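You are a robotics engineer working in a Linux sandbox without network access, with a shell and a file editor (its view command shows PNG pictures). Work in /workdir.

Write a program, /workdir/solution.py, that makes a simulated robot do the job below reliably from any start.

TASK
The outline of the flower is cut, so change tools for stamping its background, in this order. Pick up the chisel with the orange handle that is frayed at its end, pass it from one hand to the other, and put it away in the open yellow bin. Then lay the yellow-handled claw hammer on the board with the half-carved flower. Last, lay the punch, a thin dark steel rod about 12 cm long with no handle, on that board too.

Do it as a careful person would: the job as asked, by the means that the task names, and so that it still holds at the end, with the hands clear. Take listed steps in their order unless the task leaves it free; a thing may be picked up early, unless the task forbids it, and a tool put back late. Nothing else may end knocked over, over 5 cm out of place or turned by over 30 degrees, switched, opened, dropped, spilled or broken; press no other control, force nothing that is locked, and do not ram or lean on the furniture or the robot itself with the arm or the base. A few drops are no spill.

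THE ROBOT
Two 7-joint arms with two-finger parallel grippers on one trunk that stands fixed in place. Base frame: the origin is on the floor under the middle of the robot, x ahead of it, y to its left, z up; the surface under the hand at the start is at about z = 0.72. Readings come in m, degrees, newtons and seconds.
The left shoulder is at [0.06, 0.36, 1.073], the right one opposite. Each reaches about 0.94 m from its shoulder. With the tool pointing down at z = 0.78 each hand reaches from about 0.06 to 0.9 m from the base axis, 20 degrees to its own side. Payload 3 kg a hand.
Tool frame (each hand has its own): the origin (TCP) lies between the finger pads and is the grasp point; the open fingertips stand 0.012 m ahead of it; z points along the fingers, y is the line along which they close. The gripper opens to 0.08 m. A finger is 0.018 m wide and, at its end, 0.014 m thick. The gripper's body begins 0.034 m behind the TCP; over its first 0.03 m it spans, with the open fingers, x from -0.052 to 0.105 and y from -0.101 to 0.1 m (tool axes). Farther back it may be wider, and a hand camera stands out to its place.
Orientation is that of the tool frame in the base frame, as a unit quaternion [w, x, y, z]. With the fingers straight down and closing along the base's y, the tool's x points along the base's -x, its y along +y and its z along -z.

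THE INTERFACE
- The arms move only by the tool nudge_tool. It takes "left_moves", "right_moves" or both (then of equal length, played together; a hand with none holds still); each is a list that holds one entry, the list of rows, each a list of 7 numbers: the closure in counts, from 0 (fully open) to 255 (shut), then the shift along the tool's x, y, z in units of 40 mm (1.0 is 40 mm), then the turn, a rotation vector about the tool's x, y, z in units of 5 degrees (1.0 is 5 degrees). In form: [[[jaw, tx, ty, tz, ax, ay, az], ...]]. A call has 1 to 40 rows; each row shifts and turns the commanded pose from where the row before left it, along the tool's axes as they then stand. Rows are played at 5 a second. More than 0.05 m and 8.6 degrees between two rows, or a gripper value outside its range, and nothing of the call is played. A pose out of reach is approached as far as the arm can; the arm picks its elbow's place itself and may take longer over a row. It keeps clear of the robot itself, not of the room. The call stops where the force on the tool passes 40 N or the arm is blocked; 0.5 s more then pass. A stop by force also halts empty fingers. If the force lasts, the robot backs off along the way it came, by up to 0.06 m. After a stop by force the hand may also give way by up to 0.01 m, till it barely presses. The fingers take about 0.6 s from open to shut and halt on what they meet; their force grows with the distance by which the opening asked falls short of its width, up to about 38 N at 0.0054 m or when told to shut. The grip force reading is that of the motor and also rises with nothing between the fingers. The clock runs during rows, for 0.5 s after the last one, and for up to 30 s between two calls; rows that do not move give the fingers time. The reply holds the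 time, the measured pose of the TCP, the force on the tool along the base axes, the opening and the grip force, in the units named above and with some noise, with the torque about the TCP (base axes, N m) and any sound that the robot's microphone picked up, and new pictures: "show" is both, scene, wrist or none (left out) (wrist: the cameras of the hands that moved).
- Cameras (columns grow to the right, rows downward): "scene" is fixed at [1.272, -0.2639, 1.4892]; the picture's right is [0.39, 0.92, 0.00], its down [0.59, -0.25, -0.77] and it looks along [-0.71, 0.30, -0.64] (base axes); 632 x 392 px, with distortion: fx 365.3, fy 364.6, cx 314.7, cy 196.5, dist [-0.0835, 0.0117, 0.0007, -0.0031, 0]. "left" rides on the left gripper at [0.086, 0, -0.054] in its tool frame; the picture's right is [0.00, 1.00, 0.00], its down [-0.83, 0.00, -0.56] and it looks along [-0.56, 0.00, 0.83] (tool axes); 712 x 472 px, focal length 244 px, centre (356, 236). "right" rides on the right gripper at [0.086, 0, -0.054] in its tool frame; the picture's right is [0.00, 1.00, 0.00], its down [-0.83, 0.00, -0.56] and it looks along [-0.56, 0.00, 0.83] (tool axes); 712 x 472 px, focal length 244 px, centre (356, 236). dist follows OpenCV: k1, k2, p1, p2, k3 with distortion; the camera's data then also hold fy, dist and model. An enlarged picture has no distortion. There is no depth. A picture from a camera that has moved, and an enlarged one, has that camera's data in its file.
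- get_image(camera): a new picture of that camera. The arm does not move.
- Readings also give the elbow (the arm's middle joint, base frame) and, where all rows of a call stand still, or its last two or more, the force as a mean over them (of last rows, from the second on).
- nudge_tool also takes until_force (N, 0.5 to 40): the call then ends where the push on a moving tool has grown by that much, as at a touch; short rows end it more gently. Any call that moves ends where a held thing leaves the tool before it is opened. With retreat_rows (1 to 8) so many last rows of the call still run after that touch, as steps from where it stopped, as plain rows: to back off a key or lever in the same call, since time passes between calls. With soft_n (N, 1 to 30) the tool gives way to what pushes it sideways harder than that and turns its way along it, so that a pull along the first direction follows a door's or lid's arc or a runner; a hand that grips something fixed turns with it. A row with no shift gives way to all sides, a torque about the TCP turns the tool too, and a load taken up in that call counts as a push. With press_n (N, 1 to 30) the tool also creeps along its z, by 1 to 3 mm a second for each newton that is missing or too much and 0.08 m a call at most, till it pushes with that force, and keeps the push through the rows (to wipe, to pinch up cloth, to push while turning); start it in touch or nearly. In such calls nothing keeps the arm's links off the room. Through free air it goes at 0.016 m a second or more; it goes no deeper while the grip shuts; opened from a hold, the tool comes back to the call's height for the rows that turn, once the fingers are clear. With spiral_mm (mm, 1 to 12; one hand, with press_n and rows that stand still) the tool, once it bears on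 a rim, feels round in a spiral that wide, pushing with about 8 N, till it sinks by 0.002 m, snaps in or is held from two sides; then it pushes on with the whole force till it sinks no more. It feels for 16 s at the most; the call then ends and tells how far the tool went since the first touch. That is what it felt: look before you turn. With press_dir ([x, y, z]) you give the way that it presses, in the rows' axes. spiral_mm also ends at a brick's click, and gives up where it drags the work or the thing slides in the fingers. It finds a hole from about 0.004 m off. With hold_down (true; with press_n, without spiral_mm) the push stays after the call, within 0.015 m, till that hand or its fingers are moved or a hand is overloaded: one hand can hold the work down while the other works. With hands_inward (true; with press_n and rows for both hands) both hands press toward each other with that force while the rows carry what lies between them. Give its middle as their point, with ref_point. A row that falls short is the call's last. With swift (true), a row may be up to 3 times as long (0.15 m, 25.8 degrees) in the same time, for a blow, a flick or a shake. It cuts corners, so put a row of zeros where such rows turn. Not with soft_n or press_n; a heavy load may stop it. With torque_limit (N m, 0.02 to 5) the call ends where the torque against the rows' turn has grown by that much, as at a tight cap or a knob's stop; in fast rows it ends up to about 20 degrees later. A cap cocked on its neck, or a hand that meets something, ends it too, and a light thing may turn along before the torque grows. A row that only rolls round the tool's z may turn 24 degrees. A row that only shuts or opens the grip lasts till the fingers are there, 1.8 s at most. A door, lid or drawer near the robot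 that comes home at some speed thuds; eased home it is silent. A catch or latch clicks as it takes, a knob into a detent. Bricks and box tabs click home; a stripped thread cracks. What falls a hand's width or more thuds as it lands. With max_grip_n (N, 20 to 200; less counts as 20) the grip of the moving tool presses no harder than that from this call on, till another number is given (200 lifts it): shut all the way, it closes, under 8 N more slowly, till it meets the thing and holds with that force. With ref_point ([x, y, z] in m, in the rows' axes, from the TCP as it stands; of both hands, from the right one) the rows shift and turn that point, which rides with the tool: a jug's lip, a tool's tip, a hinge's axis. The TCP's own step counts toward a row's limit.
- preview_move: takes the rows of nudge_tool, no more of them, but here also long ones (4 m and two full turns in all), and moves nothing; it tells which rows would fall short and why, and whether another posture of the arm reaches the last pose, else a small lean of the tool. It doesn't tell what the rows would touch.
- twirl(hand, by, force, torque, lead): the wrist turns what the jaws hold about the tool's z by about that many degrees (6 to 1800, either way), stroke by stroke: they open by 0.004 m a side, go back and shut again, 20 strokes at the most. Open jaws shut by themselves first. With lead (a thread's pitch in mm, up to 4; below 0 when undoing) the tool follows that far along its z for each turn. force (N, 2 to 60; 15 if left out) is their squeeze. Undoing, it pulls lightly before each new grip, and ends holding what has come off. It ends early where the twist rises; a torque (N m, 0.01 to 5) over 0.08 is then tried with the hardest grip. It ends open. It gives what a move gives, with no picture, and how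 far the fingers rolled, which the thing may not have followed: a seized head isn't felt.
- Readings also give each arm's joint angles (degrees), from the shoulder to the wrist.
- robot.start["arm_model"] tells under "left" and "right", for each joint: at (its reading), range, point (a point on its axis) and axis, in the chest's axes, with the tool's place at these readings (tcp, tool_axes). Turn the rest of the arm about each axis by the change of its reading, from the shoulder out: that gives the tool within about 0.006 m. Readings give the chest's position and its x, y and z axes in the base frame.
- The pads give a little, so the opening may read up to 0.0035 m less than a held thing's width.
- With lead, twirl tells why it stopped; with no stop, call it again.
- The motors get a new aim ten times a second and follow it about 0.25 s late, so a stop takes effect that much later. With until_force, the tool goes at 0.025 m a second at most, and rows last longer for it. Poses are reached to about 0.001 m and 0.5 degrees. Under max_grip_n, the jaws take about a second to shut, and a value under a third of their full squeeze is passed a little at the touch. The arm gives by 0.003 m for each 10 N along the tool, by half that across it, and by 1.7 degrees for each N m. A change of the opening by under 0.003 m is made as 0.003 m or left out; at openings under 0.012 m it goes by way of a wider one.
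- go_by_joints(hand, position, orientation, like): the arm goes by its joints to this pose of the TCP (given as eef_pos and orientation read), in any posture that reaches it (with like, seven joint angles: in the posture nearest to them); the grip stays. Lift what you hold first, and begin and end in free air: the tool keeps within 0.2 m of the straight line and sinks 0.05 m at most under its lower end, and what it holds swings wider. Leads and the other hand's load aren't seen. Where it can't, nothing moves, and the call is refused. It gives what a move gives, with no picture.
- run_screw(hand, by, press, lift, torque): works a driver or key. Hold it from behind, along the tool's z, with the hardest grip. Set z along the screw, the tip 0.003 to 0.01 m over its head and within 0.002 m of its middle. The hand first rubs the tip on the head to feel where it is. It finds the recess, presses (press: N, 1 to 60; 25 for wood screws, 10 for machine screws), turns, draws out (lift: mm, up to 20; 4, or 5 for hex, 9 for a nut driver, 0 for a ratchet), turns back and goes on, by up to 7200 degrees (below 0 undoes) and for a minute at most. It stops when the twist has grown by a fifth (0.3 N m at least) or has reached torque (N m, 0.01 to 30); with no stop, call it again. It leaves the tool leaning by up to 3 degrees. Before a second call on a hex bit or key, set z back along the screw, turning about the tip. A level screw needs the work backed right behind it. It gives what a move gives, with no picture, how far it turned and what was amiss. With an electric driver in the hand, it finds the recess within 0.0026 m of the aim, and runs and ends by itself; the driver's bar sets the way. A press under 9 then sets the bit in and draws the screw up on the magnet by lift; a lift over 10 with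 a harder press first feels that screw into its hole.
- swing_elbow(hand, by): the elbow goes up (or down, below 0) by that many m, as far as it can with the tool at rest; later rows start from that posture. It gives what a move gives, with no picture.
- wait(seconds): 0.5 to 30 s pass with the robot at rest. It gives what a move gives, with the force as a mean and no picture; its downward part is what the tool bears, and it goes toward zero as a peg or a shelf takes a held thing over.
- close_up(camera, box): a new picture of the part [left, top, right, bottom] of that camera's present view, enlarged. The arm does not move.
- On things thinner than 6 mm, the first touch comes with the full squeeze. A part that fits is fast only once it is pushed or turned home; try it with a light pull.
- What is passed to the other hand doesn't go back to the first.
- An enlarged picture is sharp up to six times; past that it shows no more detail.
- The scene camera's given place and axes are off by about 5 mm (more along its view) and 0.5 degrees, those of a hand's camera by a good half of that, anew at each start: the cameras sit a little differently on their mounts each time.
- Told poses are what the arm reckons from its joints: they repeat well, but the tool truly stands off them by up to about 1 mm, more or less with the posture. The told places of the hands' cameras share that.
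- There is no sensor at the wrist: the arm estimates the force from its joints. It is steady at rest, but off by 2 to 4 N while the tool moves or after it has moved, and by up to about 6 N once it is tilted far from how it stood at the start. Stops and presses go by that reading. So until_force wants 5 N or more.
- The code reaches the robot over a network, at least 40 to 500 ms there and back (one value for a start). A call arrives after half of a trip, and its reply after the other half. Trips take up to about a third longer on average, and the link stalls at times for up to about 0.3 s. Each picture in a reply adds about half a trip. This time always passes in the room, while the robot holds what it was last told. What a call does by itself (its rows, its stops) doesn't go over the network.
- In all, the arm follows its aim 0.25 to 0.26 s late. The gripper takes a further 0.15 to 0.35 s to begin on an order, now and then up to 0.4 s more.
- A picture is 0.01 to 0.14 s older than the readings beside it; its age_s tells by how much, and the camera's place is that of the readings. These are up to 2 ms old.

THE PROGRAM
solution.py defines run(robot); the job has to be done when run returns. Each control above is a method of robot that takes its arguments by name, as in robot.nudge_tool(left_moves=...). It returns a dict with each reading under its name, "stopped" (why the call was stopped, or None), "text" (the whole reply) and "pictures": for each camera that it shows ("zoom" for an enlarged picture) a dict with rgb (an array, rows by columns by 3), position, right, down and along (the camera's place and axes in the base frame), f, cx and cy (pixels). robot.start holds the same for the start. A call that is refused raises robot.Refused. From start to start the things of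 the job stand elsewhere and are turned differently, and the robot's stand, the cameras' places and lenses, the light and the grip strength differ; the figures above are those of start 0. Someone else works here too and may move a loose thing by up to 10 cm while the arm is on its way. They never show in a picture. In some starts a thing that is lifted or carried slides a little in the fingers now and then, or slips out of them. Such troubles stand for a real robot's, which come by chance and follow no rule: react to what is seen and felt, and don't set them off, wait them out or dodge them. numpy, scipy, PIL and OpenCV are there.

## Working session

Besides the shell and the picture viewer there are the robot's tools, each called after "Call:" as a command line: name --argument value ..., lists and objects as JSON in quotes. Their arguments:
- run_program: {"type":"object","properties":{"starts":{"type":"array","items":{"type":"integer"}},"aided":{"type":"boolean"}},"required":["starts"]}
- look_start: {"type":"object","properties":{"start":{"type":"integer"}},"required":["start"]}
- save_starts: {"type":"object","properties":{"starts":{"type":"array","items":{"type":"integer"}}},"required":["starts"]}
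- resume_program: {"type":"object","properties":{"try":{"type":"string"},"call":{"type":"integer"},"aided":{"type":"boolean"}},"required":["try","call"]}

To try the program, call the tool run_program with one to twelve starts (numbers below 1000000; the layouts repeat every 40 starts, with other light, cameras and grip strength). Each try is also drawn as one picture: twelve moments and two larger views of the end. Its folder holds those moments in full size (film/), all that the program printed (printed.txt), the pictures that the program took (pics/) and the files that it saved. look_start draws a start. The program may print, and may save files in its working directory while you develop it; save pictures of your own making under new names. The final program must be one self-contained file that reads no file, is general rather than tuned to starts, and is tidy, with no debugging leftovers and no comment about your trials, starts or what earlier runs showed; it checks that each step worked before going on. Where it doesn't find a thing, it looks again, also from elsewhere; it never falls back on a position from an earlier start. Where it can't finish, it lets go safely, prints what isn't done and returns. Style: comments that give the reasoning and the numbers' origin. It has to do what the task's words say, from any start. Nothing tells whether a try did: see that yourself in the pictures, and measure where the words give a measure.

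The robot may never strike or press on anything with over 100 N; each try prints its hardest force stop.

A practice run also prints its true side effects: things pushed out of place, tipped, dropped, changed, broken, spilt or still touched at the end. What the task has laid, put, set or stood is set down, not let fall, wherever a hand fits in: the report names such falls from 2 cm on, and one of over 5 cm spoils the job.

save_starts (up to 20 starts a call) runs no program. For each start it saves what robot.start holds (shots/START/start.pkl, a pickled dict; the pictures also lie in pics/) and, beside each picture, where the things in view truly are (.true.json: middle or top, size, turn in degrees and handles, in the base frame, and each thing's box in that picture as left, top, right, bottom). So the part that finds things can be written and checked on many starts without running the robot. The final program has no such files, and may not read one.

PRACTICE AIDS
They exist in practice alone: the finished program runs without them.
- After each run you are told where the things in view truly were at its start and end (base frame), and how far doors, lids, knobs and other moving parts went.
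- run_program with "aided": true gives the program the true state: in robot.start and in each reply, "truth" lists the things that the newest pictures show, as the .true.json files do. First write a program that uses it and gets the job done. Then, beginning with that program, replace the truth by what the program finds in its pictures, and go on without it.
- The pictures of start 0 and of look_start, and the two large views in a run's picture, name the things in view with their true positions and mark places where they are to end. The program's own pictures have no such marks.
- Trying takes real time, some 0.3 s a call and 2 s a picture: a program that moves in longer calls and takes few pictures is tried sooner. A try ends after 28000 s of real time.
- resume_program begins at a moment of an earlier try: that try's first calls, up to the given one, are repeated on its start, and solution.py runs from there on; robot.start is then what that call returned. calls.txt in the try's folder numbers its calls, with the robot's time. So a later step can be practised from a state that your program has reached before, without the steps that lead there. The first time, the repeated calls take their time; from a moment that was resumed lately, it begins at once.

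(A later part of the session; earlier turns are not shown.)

View /workdir/tmp/m.png

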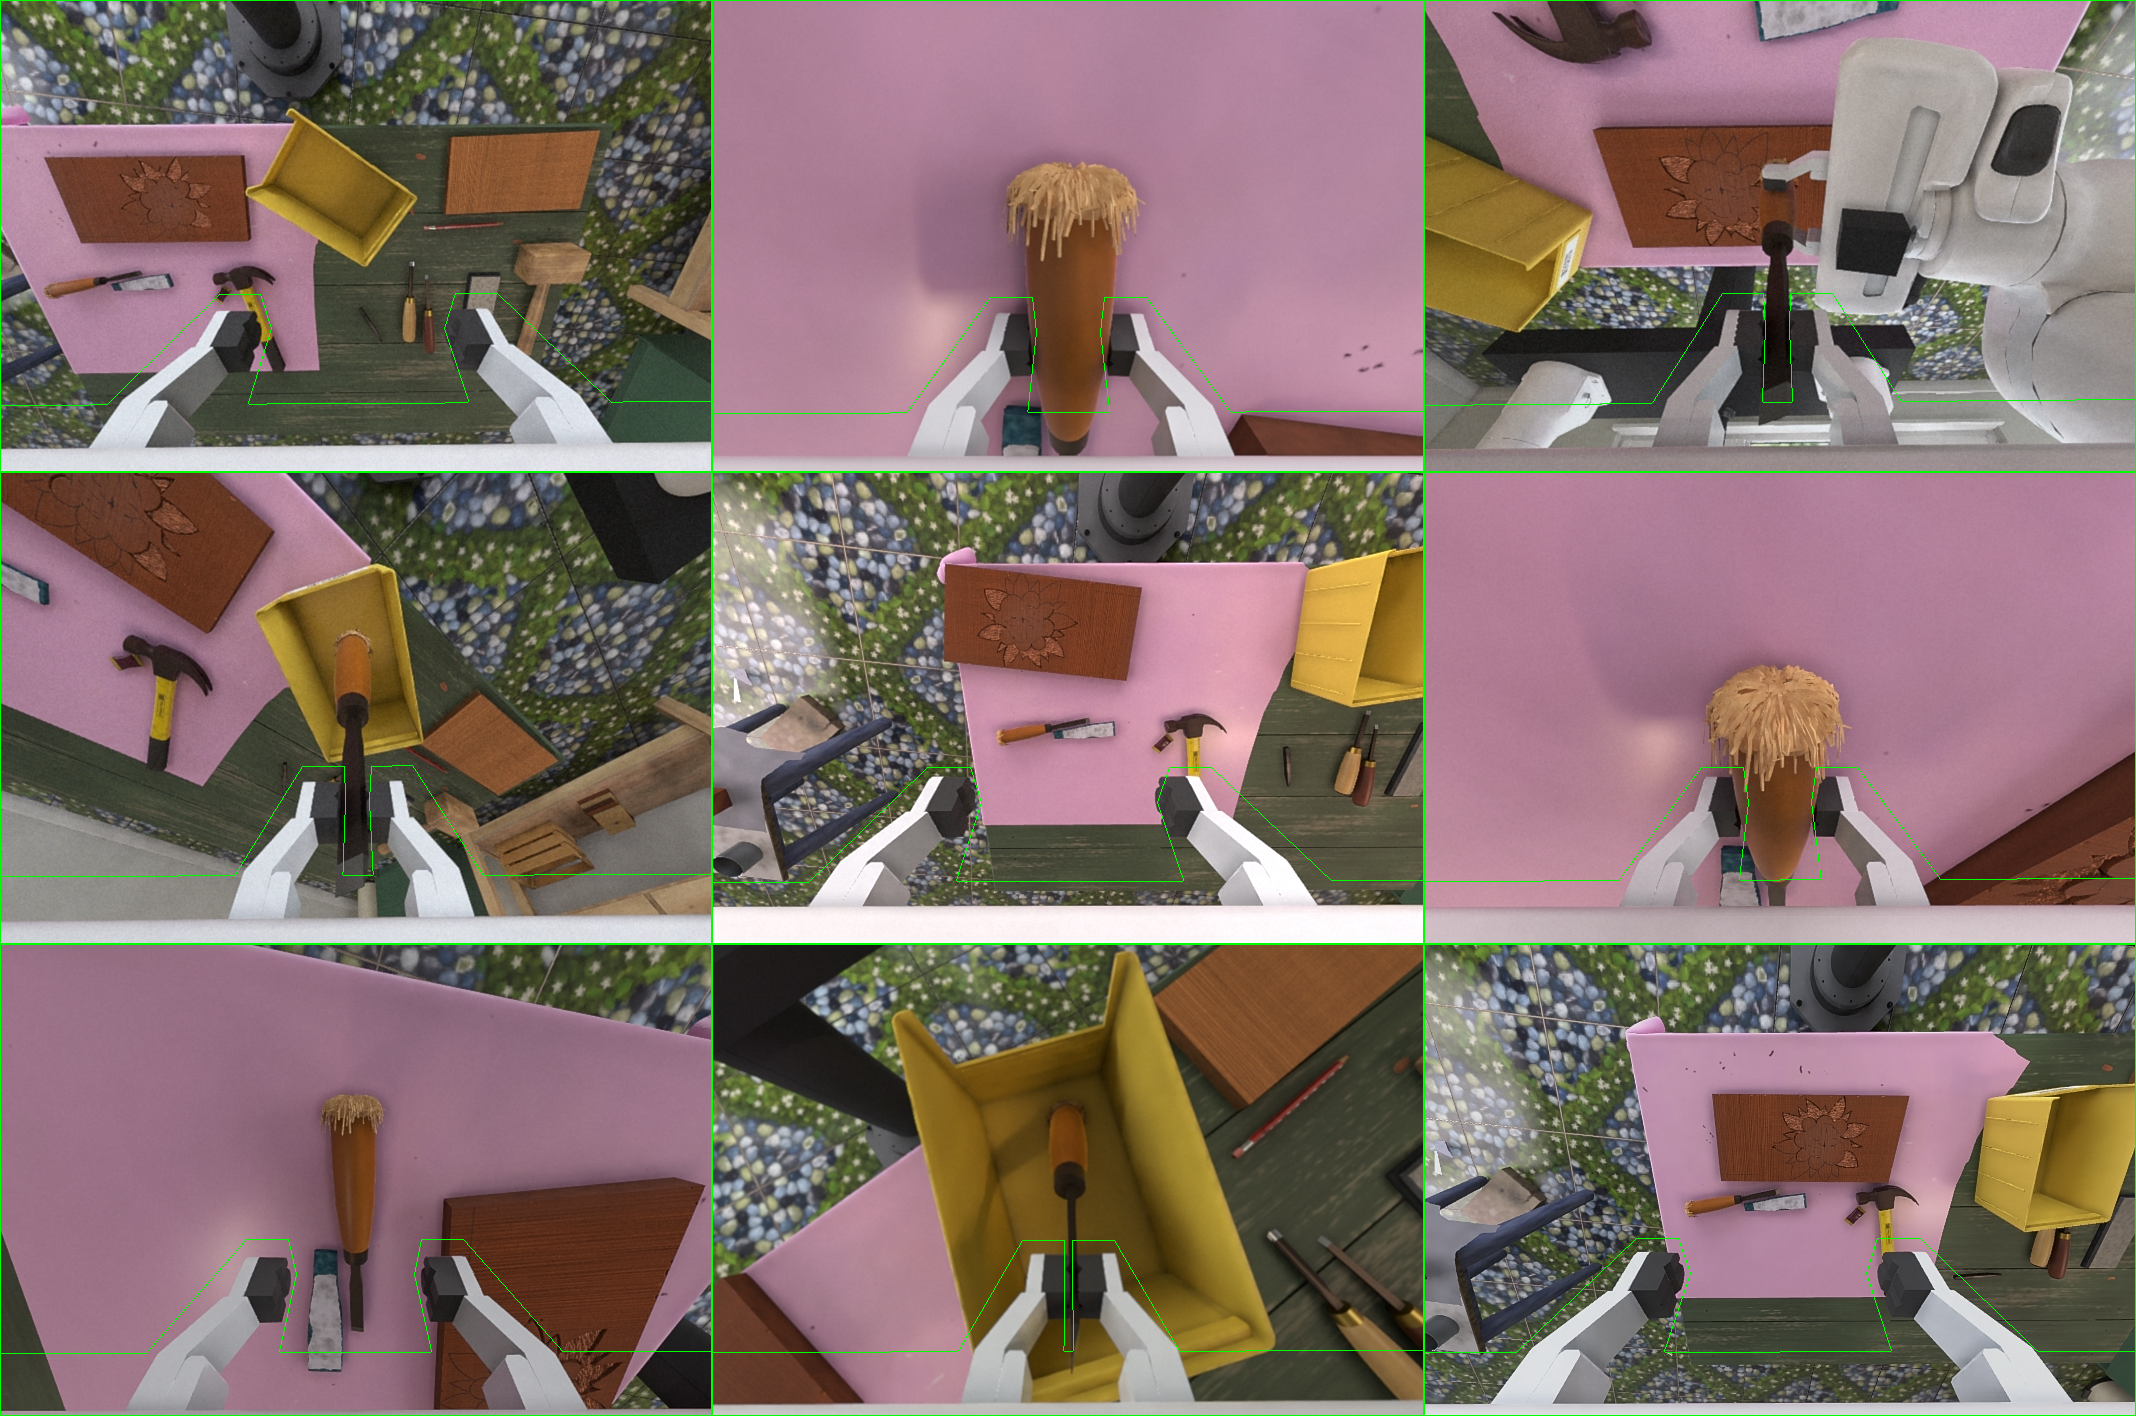

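```bash
cd /workdir && ls -la . src dev && wc -l src/* && cat src/00_head.py src/10_geometry.py src/20_tools.py
```

```text
.:
total 88
drwxr-xr-x 10 agent agent  4096 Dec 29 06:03 .
drwxr-xr-x 22 root  root   4096 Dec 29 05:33 ..
drwxr-xr-x  2 agent agent  4096 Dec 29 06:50 __pycache__
drwxr-xr-x  2 agent agent  4096 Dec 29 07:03 dev
drwxr-xr-x  2 agent agent  4096 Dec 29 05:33 pics
drwxr-xr-x 25 agent agent  4096 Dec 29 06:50 runs
drwxr-xr-x 42 agent agent  4096 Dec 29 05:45 shots
-rw-r--r--  1 agent agent 48141 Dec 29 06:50 solution.py
drwxr-xr-x  2 agent agent  4096 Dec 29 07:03 src
drwxr-xr-x  3 agent agent  4096 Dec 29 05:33 start0
drwxr-xr-x  2 agent agent  4096 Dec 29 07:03 tmp

dev:
total 48
drwxr-xr-x  2 agent agent 4096 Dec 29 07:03 .
drwxr-xr-x 10 agent agent 4096 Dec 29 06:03 ..
-rwxr-xr-x  1 agent agent  276 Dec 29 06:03 build.sh
-rw-r--r--  1 agent agent  683 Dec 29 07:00 data.py
-rw-r--r--  1 agent agent 1331 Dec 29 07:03 ev.py
-rwxr-xr-x  1 agent agent  225 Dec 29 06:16 exp.sh
-rw-r--r--  1 agent agent 1534 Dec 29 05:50 explore.py
-rw-r--r--  1 agent agent  628 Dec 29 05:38 montage.py
-rw-r--r--  1 agent agent 4175 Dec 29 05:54 quick.py
-rw-r--r--  1 agent agent 2362 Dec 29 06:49 stub.py
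-rw-r--r--  1 agent agent 1625 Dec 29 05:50 util.py

src:
total 76
drwxr-xr-x  2 agent agent  4096 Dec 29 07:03 .
drwxr-xr-x 10 agent agent  4096 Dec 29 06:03 ..
-rw-r--r--  1 agent agent  1736 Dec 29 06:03 00_head.py
-rw-r--r--  1 agent agent  7912 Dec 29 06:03 10_geometry.py
-rw-r--r--  1 agent agent  5410 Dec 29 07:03 20_tools.py
-rw-r--r--  1 agent agent 11037 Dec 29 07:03 30_eyes.py
-rw-r--r--  1 agent agent  4485 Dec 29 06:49 40_hand.py
-rw-r--r--  1 agent agent 15027 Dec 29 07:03 50_plan.py
-rw-r--r--  1 agent agent 11851 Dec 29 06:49 60_job.py
   47 src/00_head.py
  175 src/10_geometry.py
  133 src/20_tools.py
  218 src/30_eyes.py
  106 src/40_hand.py
  268 src/50_plan.py
  264 src/60_job.py
 1211 total
"""Change tools for stamping the flower's background.

1. One hand lifts the frayed chisel by its handle, the other takes it by the
   blade and sets it into the yellow bin.
2. The claw hammer is laid on the flower board.
3. The punch is laid beside it.

Everything is found with the hand cameras by fitting the things' shapes to the
pictures. Grips and routes are chosen with a model of the arms, so that they
are in reach and clear of the bin. Each step ends with a look at its result,
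and is repeated from a new look if a thing was moved or has slipped.
Lengths are in m and angles in radians.
"""
from collections import namedtuple

import cv2
import numpy as np
from scipy.spatial.transform import Rotation

DEG = np.pi / 180

TABLE = 0.72            # height of the bench top, as the task gives it
JOINT_MARGIN = 4 * DEG  # kept from the ends of the joints' ranges

# The gripper, from the robot's description.
FULL_OPENING = 0.08
TIP = 0.012             # the fingertips stand this far ahead of the TCP
PAD = 0.003             # the middle of the 0.018 m pads, ahead of the TCP
PALM = 0.034            # the body begins this far behind the TCP

# The bin and the board, as measured on them.
BIN_LENGTH, BIN_WIDTH = 0.235, 0.15
BIN_WALL = 0.004
BIN_FLOOR, BIN_FRONT, BIN_RIM = TABLE + 0.004, TABLE + 0.065, TABLE + 0.125
BOARD_LENGTH, BOARD_WIDTH = 0.378, 0.183
BOARD_TOP = TABLE + 0.018

# The tallest loose thing that is passed over is the hammer on the board
# (0.047 m); at this height a carried tool clears it by 0.02 m.
CARRY = TABLE + 0.085
HOVER = 0.09            # the last look is taken this far above a grip or a place


class Setback(Exception):
    """A step did not work out; it is begun again from a new look."""


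# ---------------------------------------------------------------------------
# Poses and the arm's model
# ---------------------------------------------------------------------------
# Every pose of a hand is five numbers: x, y, z of the TCP, yaw and pitch. The
# closing axis always stays level. Yaw is the heading of the tool's -x, the
# side away from the camera; it is not wrapped, so that it also tells how far
# the wrist is wound. Pitch leans the fingertips toward the camera's side.

def tool_axes(poses):
    poses = np.asarray(poses, float)
    c, s = np.cos(poses[..., 3]), np.sin(poses[..., 3])
    cp, sp = np.cos(poses[..., 4]), np.sin(poses[..., 4])
    x = np.stack([-c * cp, -s * cp, sp], -1)
    y = np.stack([-s, c, 0 * c], -1)
    z = np.stack([-c * sp, -s * sp, -cp], -1)
    return np.stack([x, y, z], -1)


def heading(yaw):
    return np.stack([np.cos(yaw), np.sin(yaw)], -1)


def across(yaw):
    return heading(yaw + np.pi / 2)


def wrap(angle, period=2 * np.pi):
    return (angle + period / 2) % period - period / 2


def to_local(xy, place):
    """Points in the frame of a thing whose place is (x, y, yaw)."""
    d = np.asarray(xy)[..., :2] - place[:2]
    return np.stack([d @ heading(place[2]), d @ across(place[2])], -1)


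def to_world(uv, place):
    uv = np.asarray(uv)
    return place[:2] + uv[..., :1] * heading(place[2]) + uv[..., 1:2] * across(place[2])


def grid(*axes):
    return np.stack(np.meshgrid(*axes, indexing="ij"), -1).reshape(-1, len(axes))


def unit(v):
    return v / np.linalg.norm(v, axis=-1, keepdims=True)


def hand_spheres():
    """The gripper's body as spheres (x, y, z, radius) in the tool frame.

    The body is 0.044 m thick and 0.206 m wide; the block on its back and the
    camera on its stalk make up the span from x = -0.052 to 0.105 m.
    """
    body = grid([-0.012, 0.012], np.linspace(-0.093, 0.093, 11), [-0.044, -0.07, -0.1], [0.01])
    block = grid([-0.044], [-0.01, 0.01], [-0.052, -0.077], [0.009])
    camera = [[0.093, 0, -0.062, 0.026], [0.055, 0, -0.085, 0.012]]
    handles = grid([0], [-0.075, 0.075], [-0.125], [0.025])
    return np.vstack([body, block, camera, handles])


def finger_points(poses, opening):
    """The middles of both fingertips and both knuckles, at each of poses."""
    half = np.broadcast_to(opening, poses.shape[:-1])[..., None] / 2
    y = (half + [0.007, 0.007, 0.017, 0.017]) * [-1, 1, -1, 1]
    local = np.stack(np.broadcast_arrays(0.0, y, [PAD, PAD, -0.022, -0.022]), -1)
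    return poses[..., None, :3] + local @ np.swapaxes(tool_axes(poses), -1, -2)


def low_corners(poses):
    """Points along the lower edges of the gripper's body, at each of poses."""
    local = np.vstack([grid([-0.014, 0.014], np.linspace(-0.09, 0.09, 9), [-0.042]),
                       [[-0.044, 0, -0.052], [0.093, 0, -0.046]]])
    return poses[..., None, :3] + local @ np.swapaxes(tool_axes(poses), -1, -2)


class Arm:
    """Kinematics from robot.start["arm_model"], for many postures at once."""

    def __init__(self, start, hand):
        model = start["arm_model"][hand]
        chest, origin = np.array(start["chest axes"]), np.array(start["chest position"])
        self.side = 1 if hand == "left" else -1
        self.rest = np.radians(model["at"])
        self.limits = np.radians(model["range"])
        self.points = origin + np.array(model["point"]) @ chest
        self.axes = unit(np.array(model["axis"]) @ chest)
        self.tcp = origin + np.array(model["tcp"]) @ chest
        self.tool = (np.array(model["tool_axes"]) @ chest).T
        self.shoulder = self.points[0]
        self.cross = np.cross(np.eye(3), self.axes[:, None])
        self.link_of, self.spheres = self.link_spheres()
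        self.outline = self.spheres[:, 3] > 0.02

    def link_spheres(self):
        """Elbow, forearm and wrist as spheres; the forearm's fork bulges inward."""
        elbow, wrist, down = self.points[3], self.points[4], self.tool[:, 2]
        ahead, inward = -self.side * self.axes[4], -self.side * self.axes[5]
        knuckle = self.tcp + down * ((wrist - self.tcp) @ down)
        rows = [(3, elbow + 0.05 * k * self.axes[3], 0.062) for k in (-1, 1)]
        rows += [(4, wrist - a * ahead + b * inward, r) for a, b, r in (
            (0.29, 0, 0.06), (0.22, 0, 0.06), (0.17, 0.04, 0.05), (0.12, 0.075, 0.042),
            (0.06, 0.085, 0.045), (0, 0.085, 0.052), (0, 0.045, 0.052), (0, 0, 0.05))]
        rows += [(5, knuckle + d * down, 0.05) for d in (-0.03, 0.01, 0.05)]
        rows += [(5, (knuckle + wrist) / 2, 0.05), (6, knuckle + 0.075 * down, 0.046)]
        rows += [(6, self.tcp + self.tool @ s[:3], s[3]) for s in hand_spheres()]
        return (np.array([r[0] for r in rows]), np.array([[*r[1], r[2]] for r in rows]))

    def links(self, q):
        """Turn and shift of each link from where it was at the start."""
        turn, shift = np.tile(np.eye(3), (len(q), 1, 1)), np.zeros((len(q), 3))
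        turns, shifts = [], []
        for j, k in enumerate(self.cross):
            a = (q[:, j] - self.rest[j])[:, None, None]
            step = np.eye(3) + np.sin(a) * k + (1 - np.cos(a)) * (k @ k)
            pivot = shift + turn @ self.points[j]
            turn = turn @ step
            shift = pivot - turn @ self.points[j]
            turns.append(turn)
            shifts.append(shift)
        return np.stack(turns, 1), np.stack(shifts, 1)

    def solve(self, poses, q, steps):
        """Damped least squares from postures q, as the arm itself follows rows.

        Returns the postures and whether each one reaches its pose.
        """
        want, q = tool_axes(poses), q.copy()
        low, high = (self.limits + [JOINT_MARGIN, -JOINT_MARGIN]).T
        for step in range(steps + 1):
            turn, shift = self.links(q)
            tcp = shift[:, 6] + turn[:, 6] @ self.tcp
            have = turn[:, 6] @ self.tool
            twist = 0.5 * np.cross(have, want, axis=1).sum(2)
            # A radian counts as 0.2 m, the distance from the wrist to the TCP.
            error = np.hstack([poses[:, :3] - tcp, 0.2 * twist])
            size = np.linalg.norm(error, axis=1)
            if step == steps or size.max() < 1e-4:
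                break
            axes = np.einsum("njab,jb->nja", turn, self.axes)
            pivots = shift + np.einsum("njab,jb->nja", turn, self.points)
            jac = np.concatenate([np.cross(axes, tcp[:, None] - pivots), 0.2 * axes], 2)
            gram = jac.transpose(0, 2, 1) @ jac + (1e-5 + 0.02 * size)[:, None, None] * np.eye(6)
            q = np.clip(q + (jac @ np.linalg.solve(gram, error[..., None]))[..., 0], low, high)
        upright = (have * want).sum((1, 2)) > 2
        return q, (size < 0.0007) & upright

    def postures(self, poses):
        """Elbow-up postures for poses, and whether they reach them."""
        d = poses[:, :2] - self.shoulder[:2]
        bearing = np.arctan2(d[:, 1], d[:, 0])
        far = np.clip((np.linalg.norm(d, axis=1) - 0.4) / 0.45, 0, 1)
        q = np.zeros((len(poses), 7))
        q[:, 0] = -self.side * bearing
        q[:, 1], q[:, 3], q[:, 5] = 0.2 + far, 2.5 - 1.4 * far, 0.6
        q[:, 6] = self.side * (poses[:, 3] - bearing)
        wound = (q[:, 6] < self.limits[6, 0] - 0.5) | (q[:, 6] > self.limits[6, 1] + 0.5)
        q, reached = self.solve(poses, q, 25)
        return q, reached & ~wound

    def body(self, q):
        """Centres of the spheres at postures q."""
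        turn, shift = self.links(q)
        return shift[:, self.link_of] + np.einsum(
            "nsab,sb->nsa", turn[:, self.link_of], self.spheres[:, :3])


def gap_to_bin(points, place):
    """Distance of points from the bin, taken as a solid box."""
    out = np.abs(to_local(points, place)) - [BIN_LENGTH / 2, BIN_WIDTH / 2]
    out = np.concatenate([out, points[..., 2:] - BIN_RIM], -1)
    return np.linalg.norm(np.maximum(out, 0), axis=-1) + np.minimum(out.max(-1), 0)


# ---------------------------------------------------------------------------
# The three tools
# ---------------------------------------------------------------------------
# A tool's pose is five numbers as well: its middle, the heading of its axis,
# and how far that axis dips. A station is a distance along the axis from the
# middle. A hold tells how a tool sits in a hand: the station between the
# pads, how far ahead of the TCP that is, and the tool's dip at zero pitch
# (near pi if the axis points to the camera's side).

Hold = namedtuple("Hold", "station depth dip")


class Rod:
    """A rod with round ends: station and offset of both, their radii, its colour."""

    def __init__(self, start, end, radii, colour=None):
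        self.start, self.end, self.radii, self.colour = start, end, radii, colour
        self.count = int(np.linalg.norm(np.subtract(end, start)) / 0.012) + 2


class Tool:
    """A tool as rods; the first is the one by which it is sought."""

    def __init__(self, name, rods, height, dip, heavy_end):
        self.name, self.rods, self.key = name, rods, rods[0]
        self.height, self.dip, self.heavy_end = height, dip, heavy_end
        self.spheres = np.vstack([np.linspace((*rod.start, rod.radii[0]), (*rod.end, rod.radii[1]),
                                              rod.count) for rod in rods])

    def lying(self, places, support):
        """Poses of the tool at rest at places (x, y, yaw)."""
        x, y, yaw = np.moveaxis(np.asarray(places), -1, 0)
        return np.stack(np.broadcast_arrays(x, y, support + self.height, yaw, self.dip), -1)

    def hang(self, hold):
        """How far under the TCP it ends if it swings round in the fingers."""
        return hold.depth + abs(hold.station - self.heavy_end)

    def width_at(self, station):
        on_axis = self.spheres[self.spheres[:, 1] == 0]
        return 2 * on_axis[np.abs(on_axis[:, 0] - station).argmin(), 2]


# Shapes as measured on the tools. The chisel rests on its handle, with the
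# blade dipping a little. The hammer may lie on either cheek, so its claw is
# given to both sides. The punch is square and cannot roll.
CHISEL = Tool("chisel", [Rod((-0.08, 0), (-0.007, 0), (0.0152, 0.0125), "orange"),
                         Rod((-0.1, -0.008), (-0.1, 0.008), (0.007, 0.007), "fibre"),
                         Rod((0.012, 0), (0.1, 0), (0.005, 0.005), "steel")],
              height=0.0138, dip=3.2 * DEG, heavy_end=-0.1055)
HAMMER = Tool("hammer", [Rod((-0.093, 0), (0.036, 0), (0.0135, 0.0135), "yellow"),
                         Rod((0.064, 0), (0.139, 0), (0.016, 0.016), "steel"),
                         Rod((-0.139, -0.045), (-0.139, 0.045), (0.013, 0.013), "steel"),
                         Rod((-0.13, 0.055), (-0.105, 0.062), (0.01, 0.01)),
                         Rod((-0.13, -0.055), (-0.105, -0.062), (0.01, 0.01))],
              height=0.014, dip=0.0, heavy_end=-0.1535)
PUNCH = Tool("punch", [Rod((-0.054, 0), (0.055, 0), (0.0055, 0.004), "steel")],
             height=0.005, dip=0.0, heavy_end=0.0)


def axis_of(poses):
    return -tool_axes(poses)[..., 0]


def points_on(poses, local):
    """Points (station, offset) of a tool at each of poses."""
    axes = tool_axes(poses)[..., None, :, :]
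    return poses[..., None, :3] - local[:, :1] * axes[..., 0] + local[:, 1:2] * axes[..., 1]


def held_pose(hand_poses, hold):
    """Where a tool is that a hand holds."""
    station, depth, dip = (np.asarray(h)[..., None] for h in hold)
    angles = hand_poses[..., 3:] + dip * [0, 1]
    poses = np.concatenate([hand_poses[..., :3] + depth * tool_axes(hand_poses)[..., 2]
                            + 0 * dip, angles], -1)
    poses[..., :3] -= station * axis_of(poses)
    return poses


def holding_pose(poses, hold):
    """Where a hand must be for the tool that it holds to be at poses."""
    hand = np.array(poses, float)
    hand[..., :3] += hold.station * axis_of(hand)
    if np.cos(hold.dip) < 0:
        hand[..., 3] += np.pi
        hand[..., 4] = np.pi - hand[..., 4]
    hand[..., 4] = wrap(hand[..., 4] - hold.dip)
    hand[..., :3] -= hold.depth * tool_axes(hand)[..., 2]
    return hand


def windings(poses):
    """The poses with the wrist wound either way, and the row each one came from."""
    both = np.repeat(poses, 2, 0)
    both[:, 3] = both[:, 3] % (2 * np.pi) - np.tile([0, 2 * np.pi], len(poses))
    return both, np.repeat(np.arange(len(poses)), 2)


def raised(poses, by):
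    return poses + np.array([0, 0, by, 0, 0])


def at_height(poses, z):
    poses = np.array(poses)
    poses[..., 2] = z
    return poses


def moved_along(poses, old, new):
    """Poses that keep their relation to a thing whose place changes from old to new."""
    poses = np.array(poses)
    poses[..., :2] = to_world(to_local(poses, old), new)
    poses[..., 3] += wrap(new[2] - old[2])
    return poses


def about_same(old, new):
    """Whether two places differ by no more than two looks at one thing may."""
    return np.linalg.norm(new[:2] - old[:2]) < 0.01 and abs(wrap(new[2] - old[2])) < 6 * DEG


def place_of(pose):
    return pose[..., [0, 1, 3]]


def board_margin(tool, poses, board):
    """How far the tool's outline stays within the board's edges."""
    inside = [BOARD_LENGTH / 2, BOARD_WIDTH / 2] - np.abs(
        to_local(points_on(poses, tool.spheres), board))
    return (inside.min(-1) - tool.spheres[:, 2]).min(-1)
```

```bash
cd /workdir && cat src/30_eyes.py src/40_hand.py
```

```text
# ---------------------------------------------------------------------------
# Seeing
# ---------------------------------------------------------------------------

# Colours as log(red / green), log(green / blue) and log(green), each with its
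# spread. The ratios hardly change with light and shade, and a camera's cast
# (about 0.05) is half of the least spread.
COLOURS = {
    "orange": ((0.53, 0.68, 4.35), (0.10, 0.22, 0.5)),
    "fibre": ((0.34, 0.48, 4.7), (0.13, 0.18, 0.5)),
    "steel": ((0.14, 0.11, 3.95), (0.13, 0.10, 0.5)),
    "yellow": ((0.19, 1.45, 5.05), (0.12, 0.45, 0.5)),
    "bin": ((0.27, 1.02, 4.7), (0.13, 0.30, 0.7)),
    "board": ((0.56, 0.42, 4.15), (0.13, 0.13, 0.6)),
}

# All that the arms can reach of the bench: ranges of x and y.
BENCH = np.array([[0.28, 1.02], [-0.62, 0.68]])


class View:
    """A hand camera's picture, without what the hand's own fingers cover."""

    def __init__(self, picture, hand):
        self.origin = np.array(picture["position"], float)
        f = picture["f"]
        self.matrix = (np.array([[f, 0, picture["cx"]], [0, f, picture["cy"]], [0, 0, 1]])
                       @ np.array([picture[axis] for axis in ("right", "down", "along")]))
        smooth = cv2.GaussianBlur(picture["rgb"].astype(np.float32), (0, 0), 0.8)
        # Adding 8 keeps the grain of dark pixels out of the ratios.
        red, green, blue = np.log(smooth + 8).transpose(2, 0, 1)
        self.colour = np.dstack([red - green, green - blue, green])
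        self.colour[self.covered_by(hand)] = np.nan
        self.likenesses = {}

    def covered_by(self, hand):
        """The picture's rim, and the fingers and body with 0.003 m to spare."""
        covered = np.ones(self.colour.shape[:2], np.uint8)
        covered[1:-1, 1:-1] = 0
        half = hand.width / 2
        finger = np.vstack([grid([-0.012, 0.011], [half, half + 0.017], [TIP + 0.002]),
                            grid([-0.013, 0.013], [half, half + 0.03], [-PALM])])
        body = grid([-0.02, 0.025], [-0.1, 0.1], [-PALM + 0.003, -0.05])
        for part in (finger, finger * [1, -1, 1], body):
            pixels = self.pixels(hand.pose[:3] + part @ hand.axes.T)
            cv2.fillConvexPoly(covered, cv2.convexHull(pixels.astype(np.int32)), 1)
        return covered > 0

    def pixels(self, points):
        seen = (points - self.origin) @ self.matrix.T
        return seen[..., :2] / np.maximum(seen[..., 2:], 1e-4)

    def sample(self, image, points):
        """Values of an image where points show in it; NaN if they do not show."""
        pixels = self.pixels(points)
        height, width = image.shape[:2]
        return image[np.clip(pixels[..., 1], 0, height - 1).astype(np.int32),
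                     np.clip(pixels[..., 0], 0, width - 1).astype(np.int32)]

    def likeness(self, name):
        """How like a colour each pixel is, from 0 to 1."""
        if name not in self.likenesses:
            middle, spread = np.array(COLOURS[name], np.float32)
            self.likenesses[name] = np.exp(-0.5 * (((self.colour - middle) / spread) ** 2).sum(2))
        return self.likenesses[name]

    def rays(self, stride):
        """Directions of every so-manyth pixel that looks downward, and those pixels."""
        height, width = self.colour.shape[:2]
        pixels = grid(np.arange(0, width, stride), np.arange(0, height, stride))
        rays = np.column_stack([pixels + 0.5, np.ones(len(pixels))]) @ np.linalg.inv(self.matrix).T
        free = np.isfinite(self.colour[pixels[:, 1], pixels[:, 0], 0]) & (rays[:, 2] < -0.25)
        return rays[free], pixels[free]


def in_chunks(score, candidates, size):
    return np.concatenate([score(candidates[i:i + size]) for i in range(0, len(candidates), size)])


def climb(score, best, steps, rounds):
    """Follow a score uphill on ever finer grids; returns the top and its score."""
    around = grid(*[[0, -1, 1]] * len(steps)) * steps
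    for _ in range(rounds):
        scores = score(best + around)
        best = best + around[scores.argmax()]
        if scores.argmax() == 0:
            around = around / 2
    return best, scores.max()


def distinct(candidates, scores, count, apart):
    """The best candidates that are not near a better one."""
    chosen = []
    while len(chosen) < count and np.isfinite(scores).any():
        chosen.append(candidates[np.nanargmax(scores)])
        change = candidates - chosen[-1]
        near = (np.linalg.norm(change[:, :2], axis=1) < apart) & (np.cos(change[:, 2]) > 0.9)
        scores = np.where(near, np.nan, scores)
    return chosen


# -- tools: each rod has to stand out from what lies on both sides and past its ends --

def rod_contrasts(view, rod, poses):
    """By how much a rod at poses is more of its colour than its surroundings.

    One value for every 0.012 m of its length, and two for either end. Taking the
    worse side keeps edges and shadows from passing as rods.
    """
    ends = points_on(poses, np.array([rod.start, rod.end])).astype(np.float32)
    axis = unit(ends[:, 1] - ends[:, 0])
    sight = unit(ends - view.origin.astype(np.float32))
    side = unit(np.cross(axis, sight[:, 0]))
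    image = view.likeness(rod.colour)
    along = np.linspace(0, 1, rod.count, dtype=np.float32)[:, None]
    middles = ends[:, :1] + along * (ends[:, 1:] - ends[:, :1])
    radii = rod.radii[0] + along * (rod.radii[1] - rod.radii[0])
    offsets = radii * [-0.7, 0, 0.7, -1, -1, 1, 1] + [0, 0, 0, -0.0015, -0.004, 0.0015, 0.004]
    values = view.sample(image, middles[:, :, None] + offsets[..., None] * side[:, None, None])
    beside = np.fmax(values[..., 3:5].mean(-1), values[..., 5:].mean(-1))
    contrasts = [values[..., :3].mean(-1) - beside]
    for end, outward in ((0, -1), (1, 1)):
        offsets = outward * (rod.radii[end] + np.array([-0.002, -0.005, 0.002, 0.005]))
        onward = np.cross(sight[:, end], side)
        values = view.sample(image, ends[:, end, None] + offsets[:, None] * onward[:, None])
        contrasts.append(values[:, :2] - values[:, 2:])
    return np.hstack(contrasts)


def tool_match(tool, views, poses, least_seen=0.7):
    """Mean contrast of a tool at poses; it suffers if less than a share is in view."""
    contrasts = np.hstack([rod_contrasts(view, rod, poses)
                           for view in views for rod in tool.rods if rod.colour])
    # The root makes a faint outline all round count for more than a strong piece.
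    contrasts = np.sign(contrasts) * np.sqrt(np.abs(contrasts))
    return np.nansum(contrasts, 1) / np.maximum(np.isfinite(contrasts).sum(1),
                                                least_seen * contrasts.shape[1])


# -- the bin and the board: boxes whose outline has to cover just their colour --

def box_match(name, size, views, places, stride):
    """Overlap over union of a box's outline and the pixels of its colour around it.

    Rays that go in at the bin's top and out over its low wall miss it.
    """
    length, width, top = size
    both = either = 1e-6
    for view in views:
        rays, pixels = view.rays(stride)
        at_top, at_foot = ((z - view.origin[2]) / rays[:, 2] for z in (top, TABLE))
        spots = view.origin[:2] + rays[:, :2] * (at_top + at_foot)[:, None] / 2
        near = np.linalg.norm(spots - places[:, :2].mean(0), axis=1) < 0.24 + np.ptp(places[:, :2], axis=0).max()
        rays, pixels, at_top, at_foot = rays[near], pixels[near], at_top[near], at_foot[near]
        coloured = np.clip(4 * view.likeness(name)[pixels[:, 1], pixels[:, 0]] - 0.6, 0, 1)
        spans = []
        for direction, half in ((heading(places[:, 2]), length / 2), (across(places[:, 2]), width / 2)):
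            start = ((view.origin[:2] - places[:, :2]) * direction).sum(1, keepdims=True)
            speed = direction @ rays[:, :2].T + 1e-9
            spans.append(((-half - start) / speed, (half - start) / speed))
        enters = np.maximum(np.minimum(*spans[0]), np.minimum(*spans[1]))
        leaves = np.minimum(np.maximum(*spans[0]), np.maximum(*spans[1]))
        hit = np.maximum(enters, at_top) < np.minimum(leaves, at_foot)
        if name == "bin":
            at_wall = (BIN_FRONT - view.origin[2]) / rays[:, 2]
            hit &= ~((enters < at_top) & (leaves == spans[0][1]) & (leaves < at_wall))
        shared = hit @ coloured
        both, either = both + shared, either + hit.sum(1) + coloured.sum() - shared
    return both / either


class Eyes:
    """Finds things in views. Each finder gives None if nothing fits well enough."""

    def __init__(self, robot, plan):
        self.robot, self.plan = robot, plan

    def look(self, hand):
        return View(self.robot.get_image(camera=hand.name)["pictures"][hand.name], hand)

    def find_box(self, name, size, views, near):
        spots = grid(*(np.arange(low, high, 0.03) for low, high in BENCH))
        if near is not None:
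            spots = near[:2] + grid(*[np.linspace(-0.12, 0.12, 9)] * 2)
        else:
            points = np.column_stack([spots, np.full(len(spots), (TABLE + size[2]) / 2)])
            spots = spots[np.any([view.sample(view.likeness(name), points) > 0.3 for view in views], 0)]
        if not len(spots):
            return []
        yaws = np.arange(0, 360 if name == "bin" else 180, 15) * DEG
        places = np.column_stack([np.repeat(spots, len(yaws), 0), np.tile(yaws, len(spots))])
        scores = in_chunks(lambda p: box_match(name, size, views, p, 10), places, len(yaws))
        starts = distinct(places, scores, 4, 0.1) + ([] if near is None else [near])
        fits = [climb(lambda p: box_match(name, size, views, p, 5), start, [0.015, 0.015, 0.1], 10)
                for start in starts]
        return sorted(fits, key=lambda fit: -fit[1])

    def search(self, tool, views, near=None):
        """Fits of a lying tool, the best first."""
        key = tool.key
        radius = min(key.radii[0], 0.008)
        ranges = BENCH if near is None else near[:2, None] + [-0.2, 0.2]
        spots = grid(*(np.arange(low, high, 0.8 * radius) for low, high in ranges))
        points = np.column_stack([spots, self.plan.support(spots) + tool.height])
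        ring = 2 * key.radii[0] * np.column_stack([heading(np.arange(8) * 45 * DEG), np.zeros(8)])
        stands_out = np.fmax.reduce([
            view.sample(view.likeness(key.colour), points)
            - view.sample(view.likeness(key.colour), points[:, None] + ring).mean(1) for view in views])
        spots = spots[np.argsort(-np.nan_to_num(stands_out))[:800]]
        yaws = np.tile(np.arange(0, 360, 6) * DEG, len(spots))
        spots = np.repeat(spots, 60, 0) - (key.start[0] + key.end[0]) / 2 * heading(yaws)
        places = np.column_stack([spots, yaws])

        def score(places):
            return tool_match(tool, views, tool.lying(places, self.plan.support(places)))
        starts = distinct(places, in_chunks(score, places, 4000), 8, 0.03)
        fits = [climb(score, start, [0.004, 0.004, 0.04], 14) for start in starts]
        return sorted(fits, key=lambda fit: -fit[1])
# ---------------------------------------------------------------------------
# Moving a hand
# ---------------------------------------------------------------------------

class Hand:
    """One arm: its readings, its rows, its fingers and what they hold."""

    def __init__(self, robot, readings, name):
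        self.robot, self.readings, self.name = robot, readings, name
        self.arm = Arm(robot.start, name)
        self.opening = FULL_OPENING
        self.load = self.hold = self.held_width = None
        self.lost = None

    def reading(self, what):
        return np.array(self.readings[f"{self.name}_{what}"], float)

    @property
    def q(self):
        return np.radians(self.reading("joint angles"))

    @property
    def width(self):
        return float(self.reading("grip_width"))

    @property
    def axes(self):
        return Rotation.from_quat(np.roll(self.reading("orientation"), -1)).as_matrix()

    @property
    def pose(self):
        axes, q = self.axes, self.q
        wound = self.arm.side * (q[6] - q[0] - q[2])
        yaw = wound + wrap(np.arctan2(-axes[0, 1], axes[1, 1]) - wound)
        return np.array([*self.reading("eef_pos"), yaw, np.arctan2(axes[2, 0], -axes[2, 2])])

    @property
    def carry_height(self):
        """High enough to pass over the hammer even with a load that has swung round."""
        return max(CARRY, TABLE + 0.04 + self.load.hang(self.hold)) if self.load else CARRY

    def play(self, rows, **options):
        """Play rows of shifts and turns; returns why they were stopped, if they were."""
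        jaw = 255 * (1 - self.opening / FULL_OPENING)
        rows = [[jaw, *map(float, row)] for row in rows]
        for first in range(0, len(rows), 40):
            moves = {f"{self.name}_moves": [rows[first:first + 40]]}
            reply = self.robot.nudge_tool(**moves, **options)
            self.readings.update(reply)
            self.check_load()
            if reply["stopped"]:
                return reply["stopped"]
        return None

    def check_load(self):
        # Shut on nothing, the fingers read under 0.0005 m; the blade's flat is 0.003 m.
        if self.load and self.width < 0.0008:
            tool, self.load, self.lost = self.load, None, {self.load: self.pose[:2]}
            raise Setback(f"the {tool.name} slipped out of the {self.name} hand")

    def move(self, way, step, turn, **options):
        """Go through the poses of way in straight lines, in rows of at most step and turn."""
        last, axes, rows = self.pose, self.axes, []
        for goal in way:
            change = goal - last
            count = int(max(np.linalg.norm(change[:3]) / step,
                            np.linalg.norm(change[3:]) / turn)) + 1
            for pose in np.linspace(last, goal, count + 1)[1:]:
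                new = tool_axes(pose)
                rows.append([*axes.T @ change[:3] / count / 0.04,
                             *Rotation.from_matrix(axes.T @ new).as_rotvec() / (5 * DEG)])
                axes = new
            # The arm lags by a row; a still one keeps it from cutting the corner.
            rows.append([0] * 6)
            last = goal
        return self.play(rows, **options)

    def go(self, *way):
        """A move through free air, which has to arrive; a load is carried more gently."""
        stopped = self.move(way, *((0.03, 6.5 * DEG) if self.load else (0.04, 8 * DEG)))
        if stopped or np.linalg.norm(self.pose[:3] - way[-1][:3]) > 0.008:
            raise Setback(f"the {self.name} hand did not arrive: {stopped or 'out of reach'}")

    def feel(self, *way, force=7, creep=0.0):
        """A slow move that ends at a touch; tells whether there was one.

        7 N is safely above the reading's drift. The arm stops 0.3 s late and
        yields 0.3 mm a newton, so a last stretch on which a hard touch is to be
        expected is crept at 0.0015 m a row: that adds only 8 N.
        """
        *way, goal = way
        back = [self.pose, *way][-1] - goal
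        way.append(goal + back * min(1, creep / np.linalg.norm(back[:3])))
        return bool(self.move(way, 0.02, 4 * DEG, until_force=force)
                    or creep and self.move([goal], 0.0015, 1 * DEG, until_force=force))

    def open(self, opening):
        self.load, self.opening = None, float(min(opening, FULL_OPENING))
        self.play([[0] * 6] * 2)

    def shut(self):
        self.opening = 0.0
        self.play([[0] * 6] * 3)
        return self.width
```

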